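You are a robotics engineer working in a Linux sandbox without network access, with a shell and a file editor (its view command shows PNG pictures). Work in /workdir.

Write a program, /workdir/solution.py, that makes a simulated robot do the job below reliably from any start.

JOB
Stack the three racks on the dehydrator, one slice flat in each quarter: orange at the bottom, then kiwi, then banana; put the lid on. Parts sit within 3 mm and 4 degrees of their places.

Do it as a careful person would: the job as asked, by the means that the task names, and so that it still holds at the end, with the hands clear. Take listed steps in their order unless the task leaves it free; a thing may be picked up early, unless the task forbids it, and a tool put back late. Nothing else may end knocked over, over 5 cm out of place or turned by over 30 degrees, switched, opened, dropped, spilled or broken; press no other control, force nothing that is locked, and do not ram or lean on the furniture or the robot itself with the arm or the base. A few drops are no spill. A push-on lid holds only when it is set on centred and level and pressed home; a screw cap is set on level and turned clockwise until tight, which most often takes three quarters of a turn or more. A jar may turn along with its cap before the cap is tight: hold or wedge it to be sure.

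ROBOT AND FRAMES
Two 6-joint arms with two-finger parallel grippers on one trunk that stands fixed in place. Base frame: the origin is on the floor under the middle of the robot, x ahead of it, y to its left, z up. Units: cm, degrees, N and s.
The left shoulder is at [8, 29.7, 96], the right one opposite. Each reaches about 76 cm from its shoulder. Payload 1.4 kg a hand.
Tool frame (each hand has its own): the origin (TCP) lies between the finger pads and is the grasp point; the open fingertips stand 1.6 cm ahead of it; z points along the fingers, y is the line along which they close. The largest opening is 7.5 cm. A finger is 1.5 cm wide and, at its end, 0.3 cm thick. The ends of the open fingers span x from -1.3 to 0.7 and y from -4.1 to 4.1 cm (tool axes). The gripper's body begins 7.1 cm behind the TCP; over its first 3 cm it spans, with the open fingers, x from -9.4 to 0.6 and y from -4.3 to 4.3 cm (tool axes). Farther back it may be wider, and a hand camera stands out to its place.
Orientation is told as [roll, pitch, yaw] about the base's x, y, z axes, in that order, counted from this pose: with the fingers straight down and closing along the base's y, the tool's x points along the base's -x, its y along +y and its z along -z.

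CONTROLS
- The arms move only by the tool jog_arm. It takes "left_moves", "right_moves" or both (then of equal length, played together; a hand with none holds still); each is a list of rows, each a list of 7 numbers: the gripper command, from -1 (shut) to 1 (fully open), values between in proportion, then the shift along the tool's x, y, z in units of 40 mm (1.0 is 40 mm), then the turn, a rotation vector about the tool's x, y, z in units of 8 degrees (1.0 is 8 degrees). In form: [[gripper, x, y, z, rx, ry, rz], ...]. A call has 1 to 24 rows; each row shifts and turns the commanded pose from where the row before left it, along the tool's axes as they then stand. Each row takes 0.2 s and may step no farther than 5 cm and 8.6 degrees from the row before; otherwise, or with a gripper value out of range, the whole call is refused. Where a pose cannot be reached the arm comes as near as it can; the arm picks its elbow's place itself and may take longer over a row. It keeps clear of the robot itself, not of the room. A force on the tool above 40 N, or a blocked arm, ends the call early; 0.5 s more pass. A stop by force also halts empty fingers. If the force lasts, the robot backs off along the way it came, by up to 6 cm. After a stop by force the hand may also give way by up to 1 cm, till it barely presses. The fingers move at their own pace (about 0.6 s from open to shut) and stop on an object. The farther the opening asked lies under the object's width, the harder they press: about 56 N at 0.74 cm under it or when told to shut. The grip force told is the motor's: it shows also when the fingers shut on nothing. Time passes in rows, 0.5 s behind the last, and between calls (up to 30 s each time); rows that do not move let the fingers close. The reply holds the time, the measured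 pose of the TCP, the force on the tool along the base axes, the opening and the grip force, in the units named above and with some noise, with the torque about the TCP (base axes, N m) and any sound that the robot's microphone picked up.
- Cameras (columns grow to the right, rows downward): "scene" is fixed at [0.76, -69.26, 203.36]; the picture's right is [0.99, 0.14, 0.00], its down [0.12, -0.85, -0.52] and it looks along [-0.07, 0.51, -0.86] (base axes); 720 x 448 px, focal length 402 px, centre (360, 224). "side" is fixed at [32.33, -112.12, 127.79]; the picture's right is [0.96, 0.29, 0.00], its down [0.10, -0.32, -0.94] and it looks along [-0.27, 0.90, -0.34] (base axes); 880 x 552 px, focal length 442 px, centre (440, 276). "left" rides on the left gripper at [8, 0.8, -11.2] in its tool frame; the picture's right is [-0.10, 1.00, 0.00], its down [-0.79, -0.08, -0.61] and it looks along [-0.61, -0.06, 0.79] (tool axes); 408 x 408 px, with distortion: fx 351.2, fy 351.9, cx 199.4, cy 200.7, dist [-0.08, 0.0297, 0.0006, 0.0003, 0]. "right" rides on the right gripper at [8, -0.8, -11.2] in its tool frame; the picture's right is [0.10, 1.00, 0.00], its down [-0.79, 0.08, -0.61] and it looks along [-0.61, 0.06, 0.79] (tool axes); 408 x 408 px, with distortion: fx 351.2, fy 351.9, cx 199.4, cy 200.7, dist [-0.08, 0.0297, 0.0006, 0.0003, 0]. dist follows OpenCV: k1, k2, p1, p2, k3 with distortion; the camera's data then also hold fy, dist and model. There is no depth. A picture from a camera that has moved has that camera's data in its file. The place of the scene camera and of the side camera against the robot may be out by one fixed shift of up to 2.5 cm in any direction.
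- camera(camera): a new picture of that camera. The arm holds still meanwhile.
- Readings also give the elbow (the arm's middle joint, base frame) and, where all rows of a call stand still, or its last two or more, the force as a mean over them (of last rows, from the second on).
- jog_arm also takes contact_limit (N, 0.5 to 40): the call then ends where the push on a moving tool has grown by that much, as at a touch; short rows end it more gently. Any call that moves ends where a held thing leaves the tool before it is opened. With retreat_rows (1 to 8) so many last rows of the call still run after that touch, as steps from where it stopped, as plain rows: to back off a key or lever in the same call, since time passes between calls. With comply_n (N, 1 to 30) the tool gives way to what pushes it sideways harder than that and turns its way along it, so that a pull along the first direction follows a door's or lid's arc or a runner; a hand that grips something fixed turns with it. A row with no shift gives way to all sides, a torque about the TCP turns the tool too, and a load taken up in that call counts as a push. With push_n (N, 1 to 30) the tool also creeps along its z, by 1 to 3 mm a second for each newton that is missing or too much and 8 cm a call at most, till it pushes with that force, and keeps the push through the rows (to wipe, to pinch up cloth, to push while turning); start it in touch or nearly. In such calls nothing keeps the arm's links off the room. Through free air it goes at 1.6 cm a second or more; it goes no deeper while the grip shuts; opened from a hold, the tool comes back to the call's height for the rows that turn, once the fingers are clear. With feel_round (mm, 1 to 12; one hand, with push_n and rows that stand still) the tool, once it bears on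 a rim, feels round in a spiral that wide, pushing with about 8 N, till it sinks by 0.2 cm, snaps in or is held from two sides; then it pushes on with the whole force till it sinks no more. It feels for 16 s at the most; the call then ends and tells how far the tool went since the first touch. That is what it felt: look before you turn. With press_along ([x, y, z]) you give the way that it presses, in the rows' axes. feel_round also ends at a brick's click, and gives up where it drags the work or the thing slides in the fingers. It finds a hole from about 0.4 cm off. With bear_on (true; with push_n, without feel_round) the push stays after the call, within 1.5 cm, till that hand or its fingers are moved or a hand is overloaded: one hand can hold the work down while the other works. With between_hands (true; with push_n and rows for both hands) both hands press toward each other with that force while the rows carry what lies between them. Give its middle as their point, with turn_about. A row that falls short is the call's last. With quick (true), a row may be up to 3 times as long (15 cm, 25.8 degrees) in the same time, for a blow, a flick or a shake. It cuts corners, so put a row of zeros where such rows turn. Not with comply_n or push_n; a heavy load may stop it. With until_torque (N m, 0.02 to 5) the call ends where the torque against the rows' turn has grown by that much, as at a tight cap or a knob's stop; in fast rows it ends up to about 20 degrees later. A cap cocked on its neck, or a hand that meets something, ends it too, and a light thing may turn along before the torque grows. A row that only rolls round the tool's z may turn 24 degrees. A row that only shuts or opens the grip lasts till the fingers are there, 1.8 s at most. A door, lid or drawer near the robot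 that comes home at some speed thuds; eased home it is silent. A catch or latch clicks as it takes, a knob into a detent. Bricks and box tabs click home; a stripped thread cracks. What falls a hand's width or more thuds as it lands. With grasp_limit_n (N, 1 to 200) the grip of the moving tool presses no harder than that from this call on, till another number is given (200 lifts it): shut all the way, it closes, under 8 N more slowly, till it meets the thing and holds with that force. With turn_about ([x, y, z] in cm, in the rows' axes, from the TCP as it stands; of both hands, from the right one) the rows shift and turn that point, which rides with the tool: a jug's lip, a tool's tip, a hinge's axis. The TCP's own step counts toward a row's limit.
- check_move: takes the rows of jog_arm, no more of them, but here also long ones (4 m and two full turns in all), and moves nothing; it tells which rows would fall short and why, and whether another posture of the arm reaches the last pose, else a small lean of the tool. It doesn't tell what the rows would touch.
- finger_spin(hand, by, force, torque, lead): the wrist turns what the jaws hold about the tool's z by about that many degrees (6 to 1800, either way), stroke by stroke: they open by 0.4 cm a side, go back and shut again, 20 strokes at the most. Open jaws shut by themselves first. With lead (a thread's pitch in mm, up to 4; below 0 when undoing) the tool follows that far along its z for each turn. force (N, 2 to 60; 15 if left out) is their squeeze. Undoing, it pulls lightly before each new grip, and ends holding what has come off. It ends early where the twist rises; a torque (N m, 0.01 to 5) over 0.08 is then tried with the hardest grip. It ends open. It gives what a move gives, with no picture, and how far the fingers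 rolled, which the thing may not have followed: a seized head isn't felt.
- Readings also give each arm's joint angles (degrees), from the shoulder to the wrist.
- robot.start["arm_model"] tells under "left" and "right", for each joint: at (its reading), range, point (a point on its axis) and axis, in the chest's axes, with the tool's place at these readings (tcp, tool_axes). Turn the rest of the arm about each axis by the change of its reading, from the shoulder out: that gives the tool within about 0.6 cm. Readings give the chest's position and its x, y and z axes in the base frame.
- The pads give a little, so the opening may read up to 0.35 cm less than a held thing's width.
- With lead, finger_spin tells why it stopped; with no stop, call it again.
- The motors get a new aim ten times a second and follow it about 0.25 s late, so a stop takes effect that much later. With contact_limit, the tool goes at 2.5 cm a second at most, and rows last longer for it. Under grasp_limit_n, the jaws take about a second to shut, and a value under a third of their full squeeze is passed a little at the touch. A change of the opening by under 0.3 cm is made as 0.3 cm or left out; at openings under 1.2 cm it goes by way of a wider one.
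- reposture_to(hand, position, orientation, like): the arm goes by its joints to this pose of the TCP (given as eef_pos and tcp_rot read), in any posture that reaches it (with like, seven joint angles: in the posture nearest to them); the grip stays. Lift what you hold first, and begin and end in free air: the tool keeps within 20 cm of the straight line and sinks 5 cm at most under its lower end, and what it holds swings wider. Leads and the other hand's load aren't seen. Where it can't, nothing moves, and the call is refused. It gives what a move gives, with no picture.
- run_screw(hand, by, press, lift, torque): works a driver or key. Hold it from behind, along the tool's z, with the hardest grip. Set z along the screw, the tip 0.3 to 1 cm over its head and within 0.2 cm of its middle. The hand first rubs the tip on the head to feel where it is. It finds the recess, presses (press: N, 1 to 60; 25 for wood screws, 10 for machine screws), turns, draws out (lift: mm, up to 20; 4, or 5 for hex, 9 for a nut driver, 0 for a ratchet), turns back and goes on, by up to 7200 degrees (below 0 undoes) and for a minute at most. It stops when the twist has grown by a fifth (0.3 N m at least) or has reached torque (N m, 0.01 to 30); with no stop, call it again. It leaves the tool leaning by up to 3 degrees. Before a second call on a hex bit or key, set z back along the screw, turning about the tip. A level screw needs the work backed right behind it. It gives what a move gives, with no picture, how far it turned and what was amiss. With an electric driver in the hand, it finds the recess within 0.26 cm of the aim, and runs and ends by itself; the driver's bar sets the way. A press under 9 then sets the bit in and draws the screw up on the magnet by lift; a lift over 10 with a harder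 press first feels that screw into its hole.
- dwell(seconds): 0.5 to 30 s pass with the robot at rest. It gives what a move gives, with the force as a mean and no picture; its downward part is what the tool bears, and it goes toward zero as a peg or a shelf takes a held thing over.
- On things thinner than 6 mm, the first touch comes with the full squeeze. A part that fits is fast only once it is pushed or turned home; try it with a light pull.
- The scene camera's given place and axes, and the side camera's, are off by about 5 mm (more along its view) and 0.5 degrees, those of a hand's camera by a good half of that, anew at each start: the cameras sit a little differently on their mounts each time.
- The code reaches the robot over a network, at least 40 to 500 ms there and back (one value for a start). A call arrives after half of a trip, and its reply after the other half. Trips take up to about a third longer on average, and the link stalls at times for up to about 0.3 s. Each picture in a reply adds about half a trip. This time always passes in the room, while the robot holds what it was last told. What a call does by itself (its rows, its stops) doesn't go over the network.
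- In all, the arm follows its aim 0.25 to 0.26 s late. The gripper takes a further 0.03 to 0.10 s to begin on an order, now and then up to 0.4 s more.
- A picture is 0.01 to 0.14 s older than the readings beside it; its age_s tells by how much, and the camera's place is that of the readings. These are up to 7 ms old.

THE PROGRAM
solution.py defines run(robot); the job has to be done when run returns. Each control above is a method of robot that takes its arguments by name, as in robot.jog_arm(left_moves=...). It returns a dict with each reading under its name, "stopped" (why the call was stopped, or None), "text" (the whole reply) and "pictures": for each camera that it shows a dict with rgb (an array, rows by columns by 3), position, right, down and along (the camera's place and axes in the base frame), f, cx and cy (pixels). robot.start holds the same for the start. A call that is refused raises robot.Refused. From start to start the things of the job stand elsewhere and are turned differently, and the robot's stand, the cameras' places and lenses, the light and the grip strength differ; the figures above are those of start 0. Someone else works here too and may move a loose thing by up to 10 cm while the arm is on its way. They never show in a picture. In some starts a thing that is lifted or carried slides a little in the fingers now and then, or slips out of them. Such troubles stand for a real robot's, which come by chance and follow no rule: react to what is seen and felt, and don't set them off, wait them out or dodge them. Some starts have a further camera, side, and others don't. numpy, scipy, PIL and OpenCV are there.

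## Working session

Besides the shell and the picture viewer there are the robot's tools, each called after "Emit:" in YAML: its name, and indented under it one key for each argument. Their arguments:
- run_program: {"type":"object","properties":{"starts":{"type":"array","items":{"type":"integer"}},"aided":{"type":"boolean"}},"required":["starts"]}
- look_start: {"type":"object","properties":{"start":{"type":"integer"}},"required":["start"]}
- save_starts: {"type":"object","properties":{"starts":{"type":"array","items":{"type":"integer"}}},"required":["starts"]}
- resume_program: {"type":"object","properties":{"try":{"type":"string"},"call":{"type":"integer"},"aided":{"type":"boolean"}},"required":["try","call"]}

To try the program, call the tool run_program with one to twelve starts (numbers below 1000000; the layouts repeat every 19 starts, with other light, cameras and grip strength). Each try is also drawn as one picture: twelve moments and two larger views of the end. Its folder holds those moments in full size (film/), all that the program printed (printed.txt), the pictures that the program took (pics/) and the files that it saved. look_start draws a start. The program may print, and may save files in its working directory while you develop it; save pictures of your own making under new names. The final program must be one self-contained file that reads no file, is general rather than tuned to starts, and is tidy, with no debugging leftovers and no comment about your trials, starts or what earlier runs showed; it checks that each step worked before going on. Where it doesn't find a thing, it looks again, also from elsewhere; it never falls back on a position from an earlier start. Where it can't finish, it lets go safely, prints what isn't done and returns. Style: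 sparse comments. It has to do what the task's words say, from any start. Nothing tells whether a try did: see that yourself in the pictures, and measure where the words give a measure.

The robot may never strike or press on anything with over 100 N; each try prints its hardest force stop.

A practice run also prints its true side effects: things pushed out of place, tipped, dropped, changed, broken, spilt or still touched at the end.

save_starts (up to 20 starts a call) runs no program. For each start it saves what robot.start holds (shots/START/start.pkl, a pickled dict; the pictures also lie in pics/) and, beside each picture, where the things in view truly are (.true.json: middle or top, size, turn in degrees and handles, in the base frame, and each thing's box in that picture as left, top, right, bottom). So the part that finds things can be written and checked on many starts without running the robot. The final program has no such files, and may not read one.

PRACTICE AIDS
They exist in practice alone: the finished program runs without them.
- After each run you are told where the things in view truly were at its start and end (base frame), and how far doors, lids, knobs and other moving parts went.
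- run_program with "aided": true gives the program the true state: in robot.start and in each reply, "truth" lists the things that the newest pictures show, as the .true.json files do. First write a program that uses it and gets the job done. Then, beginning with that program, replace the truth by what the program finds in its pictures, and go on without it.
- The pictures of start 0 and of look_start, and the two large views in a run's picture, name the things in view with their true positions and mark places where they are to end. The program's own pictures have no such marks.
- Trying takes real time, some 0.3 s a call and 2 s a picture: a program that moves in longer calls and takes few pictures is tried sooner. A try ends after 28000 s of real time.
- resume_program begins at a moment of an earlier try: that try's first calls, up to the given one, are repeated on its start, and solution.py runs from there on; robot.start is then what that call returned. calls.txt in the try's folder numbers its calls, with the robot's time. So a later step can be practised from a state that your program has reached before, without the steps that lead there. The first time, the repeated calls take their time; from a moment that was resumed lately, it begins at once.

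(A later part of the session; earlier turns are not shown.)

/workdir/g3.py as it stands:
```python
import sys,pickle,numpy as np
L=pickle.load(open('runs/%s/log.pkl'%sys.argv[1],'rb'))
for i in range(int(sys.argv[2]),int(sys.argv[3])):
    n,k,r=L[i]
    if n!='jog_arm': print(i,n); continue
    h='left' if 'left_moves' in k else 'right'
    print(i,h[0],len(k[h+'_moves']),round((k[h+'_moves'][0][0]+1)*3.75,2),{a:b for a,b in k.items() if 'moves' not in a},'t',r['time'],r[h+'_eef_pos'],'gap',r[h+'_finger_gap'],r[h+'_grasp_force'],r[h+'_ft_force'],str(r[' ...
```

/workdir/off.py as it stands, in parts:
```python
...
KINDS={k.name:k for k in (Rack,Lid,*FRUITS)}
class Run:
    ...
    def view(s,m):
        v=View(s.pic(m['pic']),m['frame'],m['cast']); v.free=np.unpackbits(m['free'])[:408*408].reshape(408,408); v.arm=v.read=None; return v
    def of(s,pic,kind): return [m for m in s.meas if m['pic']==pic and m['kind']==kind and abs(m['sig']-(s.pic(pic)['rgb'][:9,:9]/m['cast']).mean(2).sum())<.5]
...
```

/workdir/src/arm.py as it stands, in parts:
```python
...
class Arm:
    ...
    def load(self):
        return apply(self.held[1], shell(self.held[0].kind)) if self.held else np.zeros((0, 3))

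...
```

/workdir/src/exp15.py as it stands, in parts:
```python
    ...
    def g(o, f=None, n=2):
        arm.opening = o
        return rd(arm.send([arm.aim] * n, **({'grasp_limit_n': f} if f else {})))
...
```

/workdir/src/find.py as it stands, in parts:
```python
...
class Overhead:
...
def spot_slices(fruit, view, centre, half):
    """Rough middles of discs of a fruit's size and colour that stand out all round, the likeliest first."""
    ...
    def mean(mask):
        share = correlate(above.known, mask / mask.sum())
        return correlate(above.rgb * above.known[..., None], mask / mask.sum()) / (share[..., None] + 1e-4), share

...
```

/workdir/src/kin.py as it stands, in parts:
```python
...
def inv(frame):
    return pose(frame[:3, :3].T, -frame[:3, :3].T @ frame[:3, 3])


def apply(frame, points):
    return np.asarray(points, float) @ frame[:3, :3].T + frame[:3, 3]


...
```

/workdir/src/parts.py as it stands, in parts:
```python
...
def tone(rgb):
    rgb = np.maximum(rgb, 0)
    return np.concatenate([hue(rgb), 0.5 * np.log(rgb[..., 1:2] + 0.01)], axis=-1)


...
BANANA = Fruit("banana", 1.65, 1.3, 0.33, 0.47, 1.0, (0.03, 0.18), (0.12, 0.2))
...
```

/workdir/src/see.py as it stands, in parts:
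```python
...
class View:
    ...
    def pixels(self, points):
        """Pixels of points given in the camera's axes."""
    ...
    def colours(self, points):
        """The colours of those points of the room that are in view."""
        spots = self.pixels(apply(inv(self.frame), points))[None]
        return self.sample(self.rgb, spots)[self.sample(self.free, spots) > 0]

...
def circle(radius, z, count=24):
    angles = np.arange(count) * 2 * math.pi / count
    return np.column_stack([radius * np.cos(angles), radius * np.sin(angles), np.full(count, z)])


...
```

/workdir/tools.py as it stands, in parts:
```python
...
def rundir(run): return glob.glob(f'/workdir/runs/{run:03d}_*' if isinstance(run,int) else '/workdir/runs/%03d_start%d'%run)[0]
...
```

```bash
cd /workdir; cat > g6.py <<'E'
import glob,re,numpy as np,collections,sys
R=collections.defaultdict(list)
for d in sorted(glob.glob('runs/%s_start*'%sys.argv[1])):
  for l in open(d+'/notes.txt'):
    if 'GRIP' not in l: continue
    w=l.split(); f,m=w[4],w[5]; G=w[9:]
    v=np.array([[float(x) for x in re.findall(r'[\d.]+',g)] for g in G])
    for i,x in enumerate(v):
        if m=='1': dent=np.median(np.maximum(v[i:i+4,2],v[i:i+4,4]))<.3 and x[4]<.35 and x[0]-x[1]>.1
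        else: dent=min(x[1],x[3])<{'o':5.05,'k':3.85,'b':2.7}[f]
        R[f,m].append((*x,dent,'!' in G[i]))
        if dent: print(d[14:],f,m,i,*G[max(i-1,0):i+3]); break
for f in 'okb':
  for m in '01':
    A=np.array(R[f,m]); print(f,m,len(A),'dents',A[:,5].sum(),'pre',np.percentile(A[:,0],[2,50,98]))
    c=collections.defaultdict(list)
    for x in A: c['%.2f%s'%(round((x[0]-x[3])/.05)*.05,'!'*int(x[6]))].append(x[4])
    print('    ',' '.join('%s:%d(%.1f)'%(k,len(c[k]),np.median(c[k])) for k in sorted(c)))
E
python3 g6.py 026 | cut -c1-220; grep -B3 -A3 STOP runs/026_start11/notes.txt | grep -v 'left the' | cut -c1-140 | tail -8
```

```text
1 o 0 2 5.88>5.24/4.6>5.24/4.3 5.84>5.16/6.5>4.84/2.6 5.92>4.96/3.7>4.96/3.5 5.84>4.92/4.3>4.92/4.5
1 o 1 18 5.56>5.28/1.6>5.28/1.2 5.60>5.28/0.1>5.28/0.0 5.60>5.28/0.3>5.28/0.1 5.60>5.28/0.1>5.28/0.1
1 o 0 7 5.92>5.32/0.9>5.32/0.6 5.84>5.16/6.8>5.04/6.6 5.84>5.20/2.0>5.20/1.5 5.88>5.04/6.9>4.96/6.2
1 k 0 11 4.96>3.96/4.5>3.92/3.1 4.92>4.36/0.8>3.84/4.1
11 o 0 11 5.89>5.24/3.1>5.24/3.8 5.85>5.02/18.8>5.02/6.1 5.85>5.17/2.7>5.17/2.2 5.89>5.28/0.2>5.28/0.7
11 o 1 17 5.59>5.28/0.8>5.28/0.0 5.59>5.28/0.1>5.28/0.0 5.59>5.28/0.7>5.28/0.0 5.59>5.28/0.2>5.28/0.0
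11 k 0 4 4.86>4.29/0.8>4.29/0.9 4.90>3.95/13.9>3.80/5.2 4.90>4.29/0.4>4.29/0.4 4.90>4.33/0.8>4.33/1.0
13 k 0 3 4.94>4.37/0.9>4.37/0.7 4.86>3.98/0.7>3.78/5.0 4.90>4.32/1.0>4.32/0.5 4.93>4.34/1.6>4.34/1.0
13 b 0 20 3.62>3.04/1.7>3.04/0.7 3.65>3.06/0.6>2.64/5.7 3.63>3.06/1.3>3.06/0.6
15 o 1 21 5.56>5.28/1.5>5.30/0.7 5.59>5.30/0.0>5.30/0.1
15 o 0 8 5.93>5.25/1.6>5.25/2.2 5.85>5.28/0.5>4.97/5.7 5.88>5.23/2.8>5.23/2.6 5.93>5.25/1.4>5.25/1.5
15 k 0 7 4.89>4.32/1.2>4.32/0.7 4.91>3.93/9.7>3.82/4.6 4.91>4.19/2.3>4.16/1.8 4.97>4.37/1.1>4.37/0.2
15 b 0 18 3.67>2.91/2.6>2.91/2.5 3.61>2.68/0.4>2.52/5.4 3.64>2.94/0.4>2.94/1.1 3.64>2.70/2.8>2.70/3.1
15 b 0 8 3.61>3.04/1.9>3.04/0.7 3.64>2.70/9.6>2.26/5.9 3.69>2.31/12.5>2.29/5.5 3.59>2.70/0.4>2.70/0.5
15 b 1 8 3.38>3.07/1.3>3.09/0.9 3.30>3.12/0.1>3.12/0.1 3.33>3.04/0.1>3.04/0.0 3.33>3.04/0.1>3.04/0.0
16 o 0 5 5.93>5.36/1.6>5.36/1.5 5.85>5.02/15.9>5.17/4.8 5.85>5.28/2.6>5.28/2.6 5.89>5.24/3.1>5.24/3.0
16 k 0 3 4.94>4.33/0.9>4.33/0.8 4.94>4.33/0.9>3.76/3.0 4.86>4.29/0.5>4.29/0.7 4.90>4.33/1.1>4.33/1.0
16 k 0 8 4.98>4.37/0.6>4.37/0.8 4.86>3.84/7.2>3.76/3.7 4.98>4.41/0.6>4.41/1.0 4.90>4.29/0.8>4.29/0.8
16 b 0 1 3.65>2.89/2.1>2.89/2.4 3.69>2.70/6.7>2.66/4.5 3.65>3.08/0.6>3.08/0.1 3.69>3.08/0.5>3.08/0.2
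16 b 0 19 3.65>3.04/1.1>3.04/0.4 3.65>2.62/14.6>2.51/3.7 3.61>2.74/1.2>2.74/0.8 3.65>2.77/1.4>2.77/1.3
2 o 0 7 5.90>5.33/2.0>5.33/1.9 5.83>5.16/6.8>4.94/17.8 5.88>5.21/0.8>5.21/1.0 5.90>5.06/3.3>5.06/3.2
2 o 1 21 5.59>5.30/0.2>5.30/0.5 5.62>5.30/0.0>5.30/0.0
2 k 0 9 4.97>4.37/0.4>4.37/0.9 4.87>4.51/0.5>3.70/5.9 4.87>3.74/4.2>3.74/3.0 4.94>4.08/1.3>4.08/1.0
2 k 0 4 4.94>4.37/1.3>4.37/0.5 4.97>3.86/7.0>3.84/4.6 4.92>4.37/0.7>4.37/0.5 4.97>3.84/5.6>3.84/4.7
2 b 1 19 3.34>3.05/1.1>3.05/0.1 3.34>3.05/0.6>3.05/0.1 3.34>3.05/0.1>3.05/0.0 3.34>3.05/0.1>3.05/0.1
2 b 0 7 3.67>3.10/1.1>3.10/1.2 3.60>2.59/10.0>2.57/6.0 3.62>2.66/3.2>2.66/3.1 3.67>2.81/1.4>2.81/1.6
5 o 1 21 5.56>5.29/1.3>5.29/1.8 5.60>5.31/0.1>5.29/0.0
5 o 0 14 5.85>5.26/1.8>5.26/0.9 5.87>5.27/0.7>4.90/2.2 5.90>5.06/2.6>5.04/2.0 5.83>4.99/1.9>4.97/0.7
5 k 0 7 4.97>4.37/0.3>4.37/0.9 4.88>3.89/10.5>3.56/6.6 4.88>3.82/3.4>3.82/3.6 4.91>3.76/3.8>3.76/4.2
5 k 0 11 4.97>4.37/0.7>4.37/0.3 4.88>3.85/5.5>3.83/4.7
8 o 0 2 5.88>5.25/4.0>5.25/3.9 5.88>5.03/16.4>5.22/5.2 5.85>5.29/3.5>5.29/3.5 5.88>5.37/1.8>5.37/1.9
8 b 0 8 3.66>3.07/1.2>3.07/1.1 3.59>2.59/11.3>2.48/5.1 3.66>2.77/0.6>2.77/1.0 3.59>2.74/1.7>2.74/1.6
o 0 240 dents 8.0 pre [5.81 5.88 5.93]
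     0.40:3(0.7) 0.50:3(3.2) 0.55:117(2.2) 0.60:41(2.8) 0.65:61(3.6) 0.70:9(4.8) 0.80:1(6.6) 0.85:1(6.1) 0.90:2(11.8) 0.95:1(2.2) 1.00:1(2.6)
o 1 345 dents 5.0 pre [5.51 5.58 5.62]
     0.20:4(2.8) 0.20!:6(2.7) 0.25:256(2.3) 0.25!:3(3.5) 0.30:76(1.3)
k 0 149 dents 10.0 pre [4.86 4.92 4.98]
     0.55:45(0.9) 0.60:47(0.9) 0.65:1(2.4) 0.70:4(1.1) 0.75:19(1.8) 0.80:11(1.9) 0.85:2(2.9) 0.90:1(2.3) 0.95:1(2.8) 1.00:2(2.4) 1.05:4(3.2) 1.10:8(3.9) 1.15:2(5.2) 1.20:1(3.0) 1.30:1(6.6)
k 1 192 dents 0.0 pre [4.55 4.6  4.64]
     0.25:44(0.9) 0.25!:1(1.0) 0.30:141(0.9) 0.30!:2(1.1) 0.35:2(2.0) 0.40:2(1.9)
b 0 242 dents 7.0 pre [3.57 3.64 3.69]
     0.40:3(0.6) 0.55:96(1.3) 0.60:71(1.1) 0.65:12(1.8) 0.70:13(2.1) 0.75:26(2.8) 0.80:11(3.2) 0.85:3(4.4) 1.00:1(5.7) 1.05:2(5.2) 1.10:2(5.2) 1.15:1(3.7) 1.40:1(5.9)
b 1 337 dents 2.0 pre [3.2772 3.33   3.38  ]
     0.20:1(0.1) 0.25:134(1.1) 0.25!:4(1.5) 0.30:188(1.0) 0.30!:3(1.5) 0.35:7(2.6)
[647 854 p29] GRIP k 1 l 24 31,13 4.64>4.33/0.6>4.33/1.2 4.64>4.33/0.8>4.33/0.7 4.56>4.26/0.9>4.26/0.7 4.60>4.29/0.7>4.29/1.3 4.60>4.29/0.6>
[714 938 p30] GRIP k 0 l 24 30,6 4.90>4.14/2.0>4.14/1.8 4.94>4.37/0.7>4.37/0.9 4.98>4.33/13.9>3.88/3.0 4.86>4.29/0.8>4.29/0.9 4.90>3.95/13.9
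[780 1017 p31] GRIP k 1 l 24 29,-1 4.64>4.33/1.1>4.33/0.7 4.64>4.33/0.4>4.33/1.1 4.64>4.33/0.8>4.33/0.6 4.56>4.26/0.9>4.26/0.1 4.56>4.29/0.7
[788 1029 p32] STOP stopped in row 2 (left hand): the force on the tool passed its limit at 43 N (the readings are from after the stop); the
[788 1029 p32] TROUBLE the left arm was stopped
[905 1171 p33] GRIP b 1 l 0 25,14 3.38>3.08/0.7>3.08/0.5 3.31>3.00/0.8>3.00/1.3 3.31>3.04/1.2>3.04/1.6 3.34>3.04/1.0>3.04/0.9 3.34>3.08/1.1>
[1022 1317 p34] GRIP b 0 l 4 24,7 3.61>2.81/2.5>2.81/3.1 3.61>3.04/1.1>3.04/0.8 3.65>3.08/0.5>3.08/0.9 3.65>3.08/0.7>3.08/0.9 3.57>3.00/1.4>
```

```bash
cd /workdir && python3 g3.py 026_start11 783 790 | cut -c1-170; grep -h TROUBLE runs/02[56]_start*/notes.txt; python3 - <<'E'
import pickle
L=pickle.load(open('/workdir/runs/026_start11/log.pkl','rb'))
for i in (784,786,787,788):
    r=L[i][2]
    if 'left_tcp_rot' in r: print(r['left_tcp_rot'],r['left_joint angles'],r['left_ft_torque'])
E
python3 g3.py 024_start6 372 381 | cut -c1-170
```

```text
783 camera
784 l 4 4.4 {} t 1024.4 [24.78, 21.25, 78.23] gap 4.37 0.1 [0.6, 0.6, 0.5] None
785 l 2 4.4 {} t 1025.5 [24.66, 21.34, 78.19] gap 4.37 0.0 [0.7, 0.5, -0.7] None
786 l 5 4.4 {} t 1027.2 [24.47, 20.86, 76.84] gap 4.37 0.1 [1.4, 6.0, 28.5] None
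787 l 2 4.4 {} t 1028.2 [24.2, 20.94, 76.68] gap 4.37 0.1 [0.5, 7.2, 36.9] None
788 l 2 4.4 {} t 1029.4 [24.57, 20.84, 76.99] gap 4.37 0.1 [0.9, 3.2, 24.3] stopped in row 2 (left hand): the force on the tool passed its limit at 43 N (the readings are
789 l 16 4.4 {'grasp_limit_n': 200} t 1033.5 [25.01, 14.22, 82.51] gap 4.37 0.0 [0.1, -0.3, 0.0] None
[1233 1671 p37] TROUBLE the right hand fell short
[582 959 p32] TROUBLE the kiwi is gone from its place
[788 1029 p32] TROUBLE the left arm was stopped
[1026 1464 p34] TROUBLE the left hand fell short
[0.8, -25.7, -91.9] [16.4, 2.1, 0.0, 153.8, 16.3, 65.4, -73.6] [-0.01, 0.01, -0.01]
[-0.2, -25.3, -90.9] [17.9, 6.1, 0.0, 154.7, 11.5, 65.8, -71.3] [0.08, 0.68, -0.16]
[-0.4, -24.5, -90.6] [18.6, 6.1, 0.0, 155.1, 11.1, 66.6, -70.5] [0.11, 0.87, -0.23]
[0.4, -25.2, -90.6] [18.1, 5.4, 0.0, 155.0, 11.2, 66.2, -70.6] [0.1, 0.55, -0.08]
372 r 4 5.7 {} t 614.8 [50.09, -22.14, 78.27] gap 5.74 0.1 [-1.6, 0.3, 0.0] None
373 r 5 5.7 {} t 616.4 [50.73, -21.34, 76.68] gap 5.74 0.1 [-1.5, -0.3, -0.1] None
374 r 2 5.7 {} t 617.4 [50.77, -21.48, 76.63] gap 5.74 0.1 [0.4, 0.2, 0.4] None
375 r 2 4.92 {'grasp_limit_n': 200} t 618.5 [50.81, -21.45, 76.61] gap 4.96 0.0 [-0.8, -0.3, -0.3] None
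376 r 2 4.0 {'grasp_limit_n': 1.0} t 619.9 [50.81, -21.46, 76.61] gap 4.37 0.9 [0.7, 0.3, 0.8] None
377 r 2 4.0 {} t 621.2 [50.76, -21.56, 77.75] gap 3.92 0.1 [0.4, 0.4, -1.0] stopped in row 2 (right hand): the held thing left the tool; the commanded pose is now the mea
378 r 1 4.0 {} t 622.0 [50.69, -21.55, 77.69] gap 3.92 0.0 [0.3, 0.5, -0.3] None
379 r 1 4.0 {} t 622.8 [50.69, -21.55, 77.69] gap 3.92 0.0 [0.8, 0.2, -0.9] None
380 r 1 4.0 {} t 623.6 [50.69, -21.55, 77.69] gap 3.92 0.1 [1.0, 0.0, 0.1] None
```

```bash
cd /workdir && python3 - <<'E'
import glob,re,numpy as np
for d in sorted(glob.glob('runs/02[34]_start*')):
    F=[]
    for l in open(d+'/notes.txt'):
        if 'at grasp' in l or 'at put' in l:
            F.append([float(x) for x in l.split('F [')[1].split(']')[0].split(',')])
    F=np.array(F)
    if len(F): n=np.linalg.norm(F,axis=1); print(d[5:],len(F),np.percentile(n,[50,90]).round(1),np.sort(n)[-3:].round(1))
E
grep tray runs/026_start11/notes.txt; grep -h -A1 -B1 'TROUBLE' runs/02[56]_start*/notes.txt | cut -c1-60; grep -l TROUBLE runs/02[56]_start*/notes.txt
```

```text
023_start0 7 [1.1 2.3] [1.4 2.2 2.3]
023_start12 13 [1.5 2.2] [2.1 2.2 2.5]
023_start13 30 [1.4 2.9] [3.4 3.5 7.3]
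023_start15 29 [1.4 2.5] [2.6 2.8 3.2]
023_start16 33 [1.3 2.5] [2.7 3.6 4.5]
023_start4 16 [1.5 2.7] [2.4 3.  3.1]
023_start6 36 [1.5 2.8] [3.1 3.5 6.9]
024_start0 33 [1.1 2.4] [2.4 3.8 4.6]
024_start10 52 [1.7 3.2] [ 4.6  7.  10.3]
024_start12 32 [2.  3.1] [3.3 6.1 9. ]
024_start14 54 [1.6 2.9] [3.6 4.4 5.3]
024_start3 41 [1.9 2.9] [3.2 3.2 3.2]
024_start4 29 [1.4 2.7] [2.9 3.1 3.8]
024_start6 33 [1.4 2.5] [2.6 2.7 3.6]
024_start7 37 [1.8 2.9] [3.3 3.8 4.5]
[52 88 p23] tray [31.54  9.66 73.89] 82.57 (31.54798126220703, 21.276294708251953)
[1222 1650 p36] GRIP b 0 l 24 25,-3 3.65>2.90/2.6>2.90/2.6 3
[1233 1671 p37] TROUBLE the right hand fell short
[1233 1671 p37] DONE
--
[580 955 p31] forget banana [32.14 15.54 75.74]
[582 959 p32] TROUBLE the kiwi is gone from its place
[648 1057 p33] STOP stopped in row 2 (left hand): the held t
--
[788 1029 p32] STOP stopped in row 2 (left hand): the force 
[788 1029 p32] TROUBLE the left arm was stopped
[905 1171 p33] GRIP b 1 l 0 25,14 3.38>3.08/0.7>3.08/0.5 3.3
--
[1017 1452 p33] GRIP b 1 l 24 34,14 3.29>3.00/1.2>3.00/1.6 3
[1026 1464 p34] TROUBLE the left hand fell short
[1150 1631 p35] GRIP b 1 l 24 32,-1 3.37>3.07/1.0>3.07/1.0 3
runs/025_start4/notes.txt
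runs/025_start9/notes.txt
runs/026_start11/notes.txt
runs/026_start8/notes.txt
```

View /workdir/runs/026_start11/p32.png

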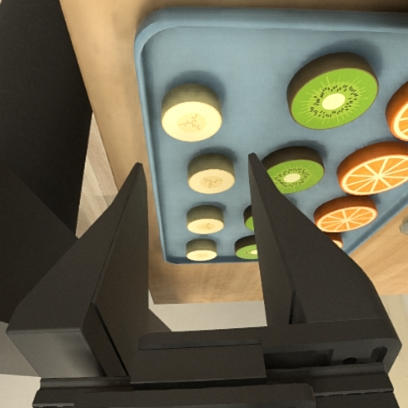

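```bash
cd /workdir && for s in "4 65 69" "10 397 400" "14 413 416" "14 444 447" "14 504 508" "12 407 410"; do set -- $s; echo == $1; python3 g3.py 024_start$1 $2 $3 | cut -c1-165; done; cat tools.py | head -40; cat sh.py
```

```text
== 4
65 l 2 1.3 {'grasp_limit_n': 30} t 144.4 [57.02, 41.13, 76.46] gap 2.52 28.2 [-1.0, 0.1, -1.0] None
66 l 2 1.3 {} t 145.6 [56.81, 41.11, 77.52] gap 2.49 28.1 [0.1, 0.4, -2.2] None
67 l 18 1.3 {} t 147.3 [56.63, 41.12, 84.97] gap 1.54 0.1 [1.5, 0.2, -0.9] stopped in row 5 (left hand): the held thing left the tool; the commanded pose is now the 
68 l 1 1.3 {} t 148.3 [56.48, 41.12, 86.77] gap 1.22 0.0 [1.3, -1.1, 0.5] None
== 10
397 l 2 4.0 {'grasp_limit_n': 1.0} t 708.4 [47.38, -16.63, 77.27] gap 4.32 0.4 [1.0, -1.8, 0.0] None
398 l 2 4.0 {} t 709.6 [47.45, -16.71, 78.92] gap 4.32 0.2 [2.7, -2.9, -0.1] None
399 l 19 4.0 {} t 713.7 [53.49, -7.15, 94.96] gap 3.8 0.0 [-1.4, 0.7, -0.6] stopped in row 13 (left hand): the held thing left the tool; the commanded pose is now th
== 14
413 l 2 4.0 {} t 689.6 [59.24, 16.21, 92.69] gap 4.35 0.8 [-2.7, 0.4, -0.7] None
414 l 2 4.0 {} t 690.6 [59.13, 16.29, 92.42] gap 4.35 1.1 [-2.8, 0.6, -0.5] None
415 l 4 4.0 {} t 693.4 [59.03, 16.12, 88.07] gap 4.05 13.2 [-1.0, 0.3, 0.0] stopped in row 4 (left hand): the held thing left the tool; the commanded pose is now the
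== 14
444 l 3 4.0 {} t 733.4 [59.23, 16.22, 88.11] gap 4.37 0.1 [0.9, 0.0, 0.4] None
445 l 2 4.0 {} t 734.4 [59.48, 16.19, 87.96] gap 4.37 1.1 [-2.8, 0.3, -0.1] None
446 l 2 4.0 {} t 736.2 [59.33, 16.18, 87.77] gap 3.89 3.6 [-1.7, 0.2, -1.2] stopped in row 2 (left hand): the held thing left the tool; the commanded pose is now the
== 14
504 l 2 1.3 {'grasp_limit_n': 30} t 824.8 [62.08, 34.14, 76.63] gap 2.51 29.3 [-1.9, -0.6, 0.5] None
505 l 2 1.3 {} t 825.9 [61.84, 34.22, 77.64] gap 2.51 29.3 [-0.2, -0.2, -1.2] None
506 l 24 1.3 {} t 828.7 [60.92, 32.68, 93.54] gap 1.51 0.0 [0.7, 0.5, -0.5] stopped in row 10 (left hand): the held thing left the tool; the commanded pose is now th
507 l 1 1.3 {} t 829.6 [60.91, 32.71, 93.51] gap 1.22 0.0 [0.1, -0.4, 0.2] None
== 12
407 l 2 5.05 {'grasp_limit_n': 1.5} t 627.5 [51.71, 7.36, 84.06] gap 5.4 1.2 [-0.1, 0.7, 0.1] None
408 l 2 5.05 {} t 628.4 [51.66, 7.5, 85.13] gap 5.4 1.1 [-0.8, 0.0, -2.0] None
409 l 11 5.05 {} t 630.8 [55.91, 3.53, 89.61] gap 5.07 0.0 [-0.2, -0.2, -0.3] stopped in row 7 (left hand): the held thing left the tool; the commanded pose is now t
import pickle, json, numpy as np, cv2, glob, os
def load(s): return pickle.load(open(f'/workdir/shots/{s}/start.pkl','rb'))
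def truth(s):
    out=[]
    for f in glob.glob(f'/workdir/shots/{s}/pics/*.true.json'):
        for t in json.load(open(f))['things']:
            if not any(t['name']==o['name'] and t.get('centre')==o.get('centre') for o in out): out.append(t)
    return out
def save(name,rgb): cv2.imwrite(f'/workdir/v/{name}.png',np.ascontiguousarray(rgb[...,::-1]))
def grid(ims,n):
    h=max(i.shape[0] for i in ims); w=max(i.shape[1] for i in ims)
    rows=(len(ims)+n-1)//n
    g=np.zeros((rows*h,n*w,3),np.uint8)
    for k,i in enumerate(ims):
        if i.ndim==2: i=np.dstack([i]*3)
        g[k//n*h:k//n*h+i.shape[0],k%n*w:k%n*w+i.shape[1]]=i
    return g
import sys; sys.path.insert(0,'/workdir/src')
np.set_printoptions(precision=2,suppress=True,linewidth=180)
def pics(run,cam=None):
    L=pickle.load(open(glob.glob(f'/workdir/runs/{run:03d}_*')[0]+'/log.pkl','rb'))
    return [l for l in L if l['what']=='pic' and (cam is None or l['cam']==cam)]
def KD(p):
    return np.array([[p['f'],0,p['cx']],[0,p.get('fy',p['f']),p['cy']],[0,0,1.]]), np.array(p.get('dist',np.zeros(5)),float)
def campose(p):
    from kin import pose, Rotation
    return pose(Rotation.from_matrix(np.array([p['right'],p['down'],p['along']]).T).as_matrix(),p['position'])
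def rectify(p,T,half,res,z=0):
    K,D=KD(p); g=np.arange(-half,half,res)+res/2
    X,Y=np.meshgrid(g,g); P=np.stack([X,Y,np.full_like(X,z)],-1).reshape(-1,3)@T[:3,:3].T+T[:3,3]
    uv=cv2.projectPoints(P,np.zeros(3),np.zeros(3),K,D)[0].reshape(len(g),len(g),2).astype(np.float32)
    return cv2.remap(p['rgb'],uv[...,0],uv[...,1],cv2.INTER_CUBIC)
def lib(*names):
    g={}
    exec(compile(''.join(open(f'/workdir/src/{n}.py').read() for n in names),'lib','exec'),g)
    return g
def draw(view,local,pts,col=(255,0,0),im=None,z=2):
    if im is None: im=cv2.resize(np.clip(view.rgb,0,255).astype(np.uint8),None,fx=z,fy=z,interpolation=cv2.INTER_CUBIC)
    P=np.asarray(pts)[:,:3]@local[:3,:3].T+local[:3,3]
    for u in view.pixels(P): cv2.circle(im,tuple(np.round(((u+.5)*z-.5)*8).astype(int).tolist()),6,col,-1,cv2.LINE_AA,3)
from off import *
import sys
run=(int(sys.argv[1]),int(sys.argv[2])); R=Run(run); ims=[]
for pic in map(int,sys.argv[3:]):
    im=cv2.resize(R.pic(pic)['rgb'],None,fx=1.25,fy=1.25,interpolation=cv2.INTER_CUBIC); info=[]
    for kind in KINDS.values():
        for m in R.of(pic,kind.name):
            v=R.view(m); F=m['fit'][0] if m['fit'] else m['guess']; L=inv(v.frame)@F; eye=inv(L)[:3,3]; col=(0,255,0) if m['fit'] else (255,0,0)
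            pts=np.vstack([circle(1.3,2.65),square_marks(8.1,.6,1)[:,:3]]) if kind is Rack else kind.marks(eye) if kind is Lid else kind.marks(eye,kind.width)
            draw(v,L,pts,col,im,z=1.25); info.append(kind.name[0]+(':%.2f/%d'%m['fit'][1:3] if m['fit'] else ':-'))
    print(pic,*info); cv2.putText(im,str(pic),(5,20),0,.6,(255,0,0),2); ims.append(im[:380])
save('g',grid(ims,3))
```

```bash
cd /workdir && cat off.py; awk '/^\[3[0-9][0-9] /' runs/024_start6/notes.txt | grep -v ' ck' | cut -c1-150 | head -48; python3 sh.py 24 6 74 84 85 123 124 125
```

```text
from tools import *
def note(*a): pass
G=lib('kin','see','models','parts','find','arm','room','table','plan','job'); G['note']=note; globals().update(G)
KINDS={k.name:k for k in (Rack,Lid,*FRUITS)}
class Run:
    def __init__(s,run):
        s.log=log(run); s.meas=pickle.load(open(rundir(run)+'/meas.pkl','rb'))
        s.calls=[i for i,l in enumerate(s.log) if l[0]=='camera']
    def pic(s,i): n,k,r=s.log[s.calls[i]]; return r['pictures'][k['camera']]
    def truth(s,i):
        r=s.log[s.calls[i]][2]
        return r.get('truth') or s.log[s.calls[i]-1][2].get('truth',[])
    def last(s,i): return [l for l in s.log[:s.calls[i]] if l[0]!='camera'][-1][2]
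    def view(s,m):
        v=View(s.pic(m['pic']),m['frame'],m['cast']); v.free=np.unpackbits(m['free'])[:408*408].reshape(408,408); v.arm=v.read=None; return v
    def of(s,pic,kind): return [m for m in s.meas if m['pic']==pic and m['kind']==kind and abs(m['sig']-(s.pic(pic)['rgb'][:9,:9]/m['cast']).mean(2).sum())<.5]
def tframe(t,kind): return pose(turn(t['yaw']),[*t['centre'][:2],(sum(t['foot_top_z'])-t['size'][2])/2+kind.origin])
def true_in_room(R,pic,name):
    """true frames of slices in the room frame of this picture, by way of the rack fit"""
    m=[m for m in R.of(pic,'rack') if m['fit']]
    if not m: return None,[]
    m=m[-1]; F=m['fit'][0]; T=R.truth(pic); racks=[t for t in T if 'rack' in t['name'] and t['centre'][2]>80]
    if not racks: return None,[]
    r=tframe(max(racks,key=lambda t:t['centre'][2]),Rack); d=heading(F[:3,0])-heading(r[:3,0]); r=r@pose(turn(d-wrap(d,90)))
    return R.view(m),[F@inv(r)@tframe(t,KINDS[name]) for t in T if name in t['name'] and t['centre'][2]>r[2,3]]
[302 505 p68] load 0.96 535 [0.1 0.2 0.6 0.  0.1 0. ] err[ 7. -2. -1.] t0
[309 513 p68] lower [-0.1  0.1 -1.   0.1  0.1  0.1] 0.10 F [-0.6, -0.4, -1.1]
[310 514 p68] lower [-0.6  0.9  0.   0.   0.1  0.1] 0.02 F [0.2, -1.0, 1.3]
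[311 514 p69] load 0.99 553 [ 0.   0.  -0.   0.1 -0.1 -0.1] err[ 8. -2. 32.] t0
[311 514 p69] sits [0.11 0.02 0.02] [0.02 0.02 0.01 0.02] T[53.7, 19.1, 83.8] 8 t0 T[53.6, 19.1, 78.2] 8 t0
[315 519 p70] sits [ 0.11 -0.18 -0.05] [-0.06 -0.05 -0.04 -0.06] T[53.7, 19.1, 83.8] 8 t0 T[53.6, 19.1, 78.2] 8 t0
[315 519 p70] MOVE kiwi left 6.98 lean 28 [51.27 -6.41 75.44] to [50.71 13.82 86.44] True
[317 525 p71] seen kiwi [ 0.   0.   1.  -0.1  0.  -0. ] err[ 8. -1. -1.] t0
[321 530 p71] at grasp [-0.  -0.6 -0.6  0.  -0.2 -0. ] lag [ 0.5 -0.3 -0.3  0.2 -0.1  0.2] F [0.6, -0.8, -0.4]
[323 533 p71] grip 4.88 4.33 0.80
[326 538 p72] load 1.00 35 [ 0.6 -0.2  1.4 -0.2  0.6 -0. ] err[ 8. -3. -2.] t0
[326 538 p72] rack 1.00 461 [-0.6  0.4  0.   0.1  0.   0.1]
[331 544 p72] at put [ 0.3  0.4 -0.1  0.2  0.1  0.1] F [1.0, -0.3, 0.2] T[49.9, 14.2, 86.0] 85 t0
[334 547 p73] laid [0.23 0.1  0.25] true (array([4.35, 4.34]), 0, 0.4)
[334 547 p73] MOVE kiwi left 6.57 lean 24 [51.05  1.08 75.44] to [49.54 22.54 86.44] True
[336 552 p74] forget banana [44.93  1.44 75.64]
[336 552 p74] seen kiwi [ 0.   0.   0.3 -0.   0.   0. ] err[ 7. -3. -1.] t0
[339 557 p74] at grasp [ 0.3 -0.2 -0.4 -0.1 -0.   0.1] lag [ 0.3 -0.8  0.7  0.1 -0.  -0.3] F [0.5, -0.8, 0.3]
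[341 559 p74] grip 4.92 4.33 0.90
[344 565 p75] load 1.00 35 [ 1.2 -0.  -0.1  0.   0.1  0. ] err[ 8. -2. -2.] t1
[344 565 p75] rack 1.00 366 [-1.4  0.5 -0.5  0.1  0.  -0. ]
[346 568 p75] at put [ 1.   0.6  1.  -0.1 -0.4  0. ] F [0.3, 0.5, -0.9] T[48.8, 22.7, 86.2] 60 t1
[349 570 p76] laid [ 0.64 -1.37  0.25] true (array([ 4.34, -4.35]), 0, 0.4)
[349 570 p76] MOVE kiwi left 5.76 lean 36 [ 51.61 -13.73  75.44] to [59.38 15.11 86.44] True
[351 577 p77] seen kiwi [ 0.   0.   1.  -0.1 -0.  -0. ] err[ 9. -1. -1.] t0
[355 582 p77] at grasp [-0.2 -0.4 -0.7 -0.  -0.  -0.3] lag [ 2.6 -1.3 -0.3  0.1  0.4  0.2] F [-1.9, 1.4, 0.4]
[357 585 p77] grip 4.92 4.33 0.70
[360 591 p78] load 1.00 35 [-1.4 -0.2 -0.4 -0.1 -0.2 -0. ] err[ 7. -3. -1.] t0
[360 591 p78] rack 1.00 212 [ 0.6 -0.1  0.1  0.  -0.1 -0.3]
[364 596 p78] at put [-0.   0.3  0.3 -0.   0.1  0. ] F [0.5, -0.5, 2.2] T[58.6, 15.4, 86.0] 33 t0
[367 598 p79] laid [-0.12  0.53  0.25] true (array([-4.35,  4.25]), 0, 0.4)
[367 598 p79] MOVE kiwi right 5.43 lean 28 [ 51.82 -21.21  75.42] to [47.17  1.06 75.27] False
[371 613 p80] seen kiwi [ 0.   0.  -1.4 -0.1  0.1  0. ] err[ 5. -4. -3.] t0
[374 617 p80] at grasp [ 0.6  0.4  0.2 -0.   0.2  0.2] lag [ 1.1 -0.5  0.2  0.1  0.1  0.2] F [0.4, 0.2, 0.4]
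[376 620 p80] grip 4.96 4.37 0.90
[377 621 p80] STOP stopped in row 2 (right hand): the held thing left the tool; the commanded pose is now the measured one
[380 624 p80] TROUBLE the kiwi could not be lifted
[383 626 p80] lost kiwi [ 51.11 -21.94  77.57]
[387 630 p81] MOVE kiwi right 5.43 lean 28 [ 51.16 -21.57  75.42] to [47.17  1.06 75.27] False
[389 638 p82] seen kiwi [ 0.   0.  -0.3 -0.2  0.1 -0. ] err[ 3. -4. -2.] t0
[391 641 p82] at grasp [-0.2  0.8  0.4 -0.3  0.3 -0.1] lag [0. 0. 0. 0. 0. 0.] F [-1.3, -0.1, 0.5]
[393 643 p82] grip 4.88 4.14 2.00
[396 648 p83] load 1.00 35 [ 2.1 -0.1 -0.2 -0.1 -0.3 -0. ] err[ 6. -3. -3.] t0
74 k:1.00/48 b:0.94/45 b:-
84 b:0.77/37 b:- b:-
85 k:- b:0.75/36 b:1.00/32 b:-
123 b:0.77/37 b:1.00/39 b:- b:-
124 k:- b:0.73/35 b:1.00/48 b:-
125 k:- b:0.79/38 b:1.00/44 b:-
```

View /workdir/v/g.png

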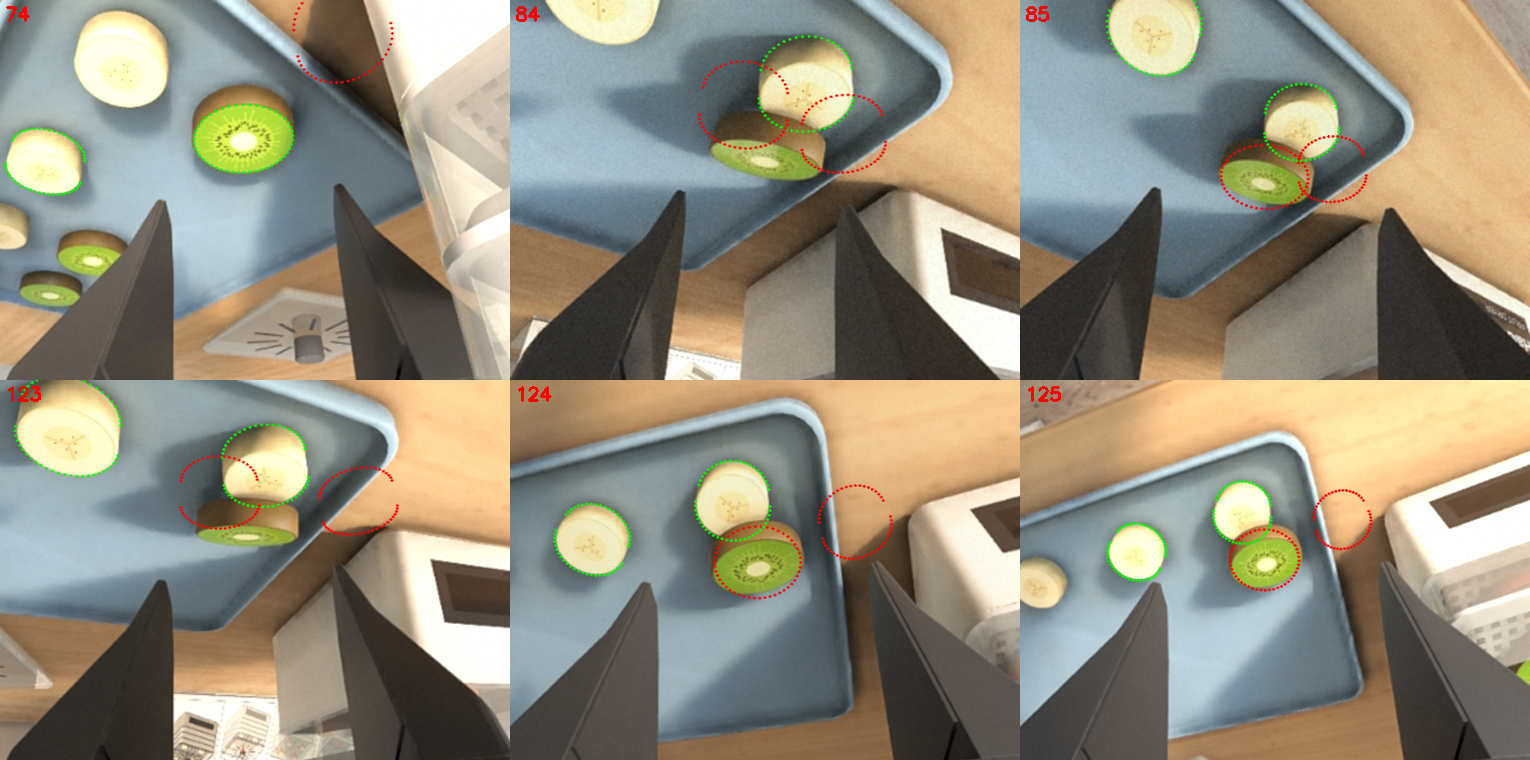

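```bash
cd /workdir && grep -H forget runs/02[3-6]_start*/notes.txt | grep -v 024_start6 | cut -c6-90; cat > t1.py <<'E'
from off import *
import sys
for run,pic,c in (((24,6),74,[44.93,1.44,75.64]),((24,10),77,None),((24,14),53,None)):
    R=Run(run)
    if c is None: c=[float(x) for x in [l for l in open(rundir(run)+'/notes.txt') if 'p%d] forget'%pic in l][0].split('[')[2].strip(']\n').split()]
    m=[m for k in KINDS for m in R.of(pic,k)][0]; v=R.view(m); c=np.array(c)
    print(run,[(round(s,2),g[:3,3]-c) for s,g in spot_slices(BANANA,v,c,5)], tone(v.colours(c+circle(1,0)).mean(0)/255), m['cast'], R.pic(pic)['rgb'][tuple(v.pixels(apply(inv(v.frame),c+[1,0,0])).astype(int)[::-1])])
E
python3 t1.py
```

```text
023_start0/notes.txt:[125 253 p38] forget orange [ 69.48 -12.38  74.95]
023_start0/notes.txt:[129 263 p40] forget orange [ 70.05 -12.25  74.95]
023_start0/notes.txt:[133 274 p42] forget orange [ 69.94 -12.29  74.95]
023_start0/notes.txt:[137 284 p44] forget orange [ 70.02 -12.27  74.95]
023_start0/notes.txt:[141 295 p46] forget orange [ 70.05 -12.31  74.95]
023_start0/notes.txt:[145 305 p48] forget orange [ 70.   -12.27  74.95]
023_start0/notes.txt:[149 316 p50] forget orange [ 70.01 -12.27  74.95]
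023_start0/notes.txt:[153 326 p52] forget orange [ 70.04 -12.33  74.95]
023_start0/notes.txt:[157 336 p54] forget orange [ 70.02 -12.31  74.95]
023_start0/notes.txt:[161 347 p56] forget orange [ 70.01 -12.28  74.95]
023_start0/notes.txt:[165 357 p58] forget orange [ 70.01 -12.27  74.95]
023_start0/notes.txt:[169 368 p60] forget orange [ 70.04 -12.28  74.95]
023_start0/notes.txt:[173 378 p62] forget orange [ 70.01 -12.28  74.95]
023_start0/notes.txt:[177 388 p64] forget orange [ 70.03 -12.25  74.95]
023_start0/notes.txt:[181 398 p66] forget orange [ 70.03 -12.23  74.95]
023_start0/notes.txt:[185 408 p68] forget orange [ 70.03 -12.27  74.95]
023_start0/notes.txt:[189 419 p70] forget orange [ 70.   -12.3   74.95]
023_start4/notes.txt:[260 487 p64] forget kiwi [47.86 21.38 86.85]
023_start4/notes.txt:[264 494 p66] forget kiwi [47.86 21.29 86.86]
023_start4/notes.txt:[268 501 p68] forget kiwi [47.87 21.28 86.87]
023_start4/notes.txt:[272 508 p70] forget kiwi [47.88 21.27 86.87]
023_start4/notes.txt:[276 515 p72] forget kiwi [47.9  21.28 86.87]
023_start4/notes.txt:[280 522 p74] forget kiwi [47.9  21.27 86.88]
023_start4/notes.txt:[284 529 p76] forget kiwi [47.92 21.26 86.88]
023_start4/notes.txt:[288 536 p78] forget kiwi [47.93 21.25 86.88]
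023_start4/notes.txt:[292 543 p80] forget kiwi [47.94 21.26 86.88]
023_start4/notes.txt:[296 550 p82] forget kiwi [47.94 21.25 86.89]
023_start4/notes.txt:[300 556 p84] forget kiwi [47.95 21.24 86.89]
023_start4/notes.txt:[304 563 p86] forget kiwi [47.97 21.23 86.88]
023_start4/notes.txt:[308 570 p88] forget kiwi [47.98 21.22 86.88]
023_start4/notes.txt:[312 577 p90] forget kiwi [47.99 21.21 86.89]
023_start4/notes.txt:[316 584 p92] forget kiwi [48.01 21.21 86.89]
023_start4/notes.txt:[320 591 p94] forget kiwi [48.02 21.2  86.89]
023_start4/notes.txt:[324 598 p96] forget kiwi [48.01 21.2  86.89]
023_start6/notes.txt:[290 470 p63] forget orange [50.88 12.86 83.33]
023_start6/notes.txt:[296 482 p66] forget orange [50.87 12.89 83.29]
023_start6/notes.txt:[302 493 p69] forget orange [50.88 12.92 83.28]
023_start6/notes.txt:[308 504 p72] forget orange [50.88 12.93 83.27]
024_start10/notes.txt:[363 651 p77] forget banana [49.75 10.27 83.77]
024_start14/notes.txt:[249 432 p53] forget banana [57.74 -3.52 75.05]
025_start15/notes.txt:[795 1224 p31] forget banana [ 58.38 -12.81  75.57]
025_start17/notes.txt:[487 720 p29] forget banana [61.16  6.6  75.14]
025_start8/notes.txt:[1114 1587 p34] forget banana [33.73 13.68 76.08]
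025_start9/notes.txt:[576 950 p29] forget orange [46.29 20.37 75.54]
025_start9/notes.txt:[578 952 p30] forget orange [45.33 13.14 75.54]
025_start9/notes.txt:[578 952 p30] forget banana [30.8   8.32 75.74]
025_start9/notes.txt:[580 955 p31] forget banana [33.73 22.87 75.74]
025_start9/notes.txt:[580 955 p31] forget banana [32.14 15.54 75.74]
(24, 6) [] [-0.07  0.06  0.  ] [1.07 1.   0.9 ] [253 254 229]
(24, 10) [] [nan nan nan] [1.03 1.   0.98] [251 164  52]
(24, 14) [] [-0.22 -0.18 -0.61] [1.03 1.   0.92] [54 66 74]/workdir/t1.py:7: RuntimeWarning: Mean of empty slice.
  print(run,[(round(s,2),g[:3,3]-c) for s,g in spot_slices(BANANA,v,c,5)], tone(v.colours(c+circle(1,0)).mean(0)/255), m['cast'], R.pic(pic)['rgb'][tuple(v.pixels(apply(inv(v.frame),c+[1,0,0])).astype(int)[::-1])])
numpy/_core/_methods.py:136: RuntimeWarning: invalid value encountered in divide
  ret = um.true_divide(
```

```bash
cd /workdir && for s in 3 10; do echo == $s; grep -E 'MOVE|laid|FINAL' runs/024_start$s/notes.txt | sed -e 's/array//' | awk '/MOVE/{if(l)print l; l=$0; next}{ $1="";$2="";$3=""; l=l $0}END{print l}' | sed -e 's/  */ /g' | cut -c1-175 | head -15; done; cat b3.py | head -60
```

```text
== 3
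[54 109 p24] MOVE rack left 7.22 lean 28 [53.48 60.64 74.16] to [55.31 9.36 81.96] True
[75 141 p28] MOVE orange right 3.61 lean 32 [ 55.32 -23.74 75.44] to [50.8 5. 83.14] True laid [ 2.52 -0.83 0.25] true (([-4.37, 4.22]), 0, 0.4)
[96 177 p31] MOVE orange left 4.35 lean 24 [51. 4.74 83.97] to [50.74 4.82 83.95] True laid [-0.92 -0.72 0.25] true (([-4.38, 4.52]), 0, 0.4)
[118 214 p34] MOVE orange left 5.31 lean 36 [55.1 -8.87 76.33] to [59.43 4.54 84.03] True laid [ 1.17 -3.24 0. ] true (([-4.52, -4.38]), 0, 0.4)
[140 244 p37] MOVE orange left 4.61 lean 36 [59.53 4.2 84. ] to [59.41 4.53 84. ] True laid [ 0.3 -0.16 0. ] true (([-4.53, -4.08]), 0, 0.4)
[163 272 p40] MOVE orange left 3.78 lean 36 [59.41 4.52 84.02] to [59.7 13.29 84.02] True laid [4.01 2.54 0.25] true (([ 4.58, -4.72]), 0, 0.4)
[187 303 p43] MOVE orange left 3.32 lean 36 [60.07 13.48 84.12] to [59.34 4.45 84.1 ] True laid [ 4.18 -1.95 0. ] true (([-4.62, -4.58]), 0, 0.4)
[210 333 p46] MOVE orange left 4.37 lean 36 [59.83 4.16 84.04] to [59.41 4.36 84.04] True laid [ 0.49 -1.01 0. ] true (([-4.33, -4.28]), 0, 0.4)
[227 354 p49] MOVE orange left 3.75 lean 36 [59.48 4.2 84.02] to [59.77 13.05 84.02] True laid [0.87 3.58 0.25] true (([ 4.68, -4.42]), 0, 0.4)
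[244 378 p52] MOVE orange left 3.18 lean 36 [59.88 13.35 84.03] to [59.44 4.23 84.01] True laid [ 3.78 -0.02 0. ] true (([-4.42, -4.48]), 0, 0.4)
[260 401 p55] MOVE orange left 4.78 lean 36 [59.87 4.17 83.96] to [59.49 4.17 83.96] True laid [ 0.7 -0.08 0. ] true (([-4.33, -4.28]), 0, 0.4)
[281 427 p58] MOVE orange left 3.82 lean 36 [59.58 4.13 83.95] to [59.86 12.88 83.95] True laid [0.72 2.29 0.25] true (([ 4.58, -4.42]), 0, 0.4)
[301 454 p61] MOVE orange left 3.58 lean 36 [59.97 13.1 83.95] to [59.54 4.11 83.93] True laid [ 2.97 -1.38 0. ] true (([-4.52, -4.48]), 0, 0.4)
[320 481 p64] MOVE orange left 4.46 lean 36 [59.85 3.97 83.91] to [59.55 4.11 83.91] True laid [ 0.35 -0.74 0. ] true (([-4.43, -4.28]), 0, 0.4)
[339 505 p67] MOVE orange left 3.87 lean 36 [59.59 4.01 83.91] to [59.91 12.84 83.91] True laid [1.86 1.08 0.25] true (([ 4.48, -4.52]), 0, 0.4)
== 10
[90 176 p34] MOVE rack left 7.25 lean 24 [51.74 58.18 74.46] to [55.22 7.84 82.26] True
[111 212 p38] MOVE orange right 4.39 lean 28 [ 53.25 -24.43 75.66] to [51.66 2.76 83.36] True laid [ 1.21 -0.73 0.25] true (([4.35, 4.47]), 0, 0.4)
[133 254 p41] MOVE orange left 3.98 lean 32 [54.47 -9.72 75.79] to [59.98 3.85 83.49] True laid [ 0.38 -0.06 0. ] true (([-4.31, 4.12]), 0, 0.4)
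[155 300 p44] MOVE orange right 3.95 lean 36 [ 54.41 -16.84 75.74] to [49.95 11.18 83.44] True laid [5.15 4.69 0.25] true (([ 3.79, -4.85]), 0, 0.4)
[174 339 p47] MOVE orange left 5.45 lean 36 [59.76 4.03 83.43] to [59.91 3.93 83.41] True laid [1.48 0.66 0. ] true (([-4.39, 4.24]), 0, 0.4)
[193 379 p50] MOVE orange left 3.89 lean 12 [50.43 11.68 83.41] to [49.9 11.18 83.38] True laid [-0.35 1.36 0.25] true (([ 4.44, -4.55]), 0, 0.4)
[209 403 p53] MOVE orange left 3.74 lean 36 [59.91 3.99 83.51] to [58.59 12.54 83.49] True laid [0.59 1.82 0.25] true (([-4.47, -4.56]), 0, 0.4)
[230 436 p56] MOVE orange left 3.41 lean 36 [51.27 2.53 83.55] to [59.89 3.88 83.52] True
[248 462 p58] MOVE orange left 3.73 lean 8 [49.96 11.41 83.5 ] to [49.92 11.19 83.5 ] True laid [0.33 0.16 0.25] true (([ 4.36, -4.44]), 0, 0.4)
[263 486 p61] MOVE orange left 3.00 lean 36 [51.43 2.3 83.51] to [59.91 3.87 83.51] True laid [ 3.29 -3.79 0. ] true (([-4.29, 4.22]), 0, 0.4)
[281 516 p64] MOVE orange left 4.16 lean 36 [60.28 3.45 83.5 ] to [59.95 3.83 83.5 ] True laid [ 2.14 -3.88 0. ] true (([-4.16, 4.41]), 0, 0.4)
[301 544 p67] MOVE orange left 4.43 lean 36 [60.19 3.41 83.5 ] to [59.98 3.79 83.5 ] True laid [ 2.57 -2.94 0. ] true (([-4.18, 4.31]), 0, 0.4)
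[317 567 p70] MOVE orange left 4.33 lean 36 [60.26 3.47 83.51] to [60. 3.76 83.51] True laid [ 1.37 -2.05 0. ] true (([-4.19, 4.21]), 0, 0.4)
[336 593 p73] MOVE orange right 2.76 lean 28 [ 53.45 -31.85 75.81] to [51.36 2.42 83.51] True laid [2.02 0.53 0.25] true (([4.22, 4.29]), 0, 0.4) FINAL [2.03 0.42 0.25] [0.28 
[365 654 p78] MOVE rack left 7.01 lean 28 [48.96 33.78 74.64] to [55.16 7.38 85.74] True
from b1 import *
def tau(d):
    r=d['h'][3]; h=('left','right')[d['arm']]; F=np.array(r[h+'_ft_force']); M=np.array(r[h+'_ft_torque']); k=d['kin']
    return np.array([(f[:3,:3]@a)@(M+np.cross(d['read'][:3,3]-apply(f,p),F)/100) for f,p,a in zip(k.frames(d['q']),k.points,k.axes)])
for run in ((24,3),(24,10),(23,4),(24,14)):
    j,D=data(run); print(run,len(D))
    for d in D: d['tau']=tau(d)
    Tq=np.array([d['tau'] for d in D if d['arm']==0]); St=np.array([d['h'][1] for d in D if d['arm']==0]); Lg=np.array([d['h'][2] for d in D if d['arm']==0])
    print(' tau',Tq.mean(0),Tq.std(0),'lag',Lg.mean(0),Lg.std(0)); print(' corr tau/state',np.array([np.corrcoef(Tq[:,k],St[:,k])[0,1] for k in range(6)]),'tau/lag',np.array([np.corrcoef(Tq[:,k],Lg[:,k])[0,1] for k in range(6)]),'lag/state',np.array([np.corrcoef(St[:,k],Lg[:,k])[0,1] for k in range(6)]))
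    for name,f in (('none',lambda d:0*d['h'][1]),('state',lambda d:d['h'][1]),('lag',lambda d:d['h'][2]/Lg.std(0)),('tau',lambda d:d['tau']/Tq.std(0))):
        x,sd,R,l1=fit(D,lambda d:d['sway'][:,:6]*f(d)*(d['arm']==0),np.radians(.1),.05)
        print('  ',name,'%.0f'%l1,np.degrees(x[:6]),np.median(abs(R[:,:3]),axis=0)*15)
print(D[-1]['h'][3]['text'][:900])
```

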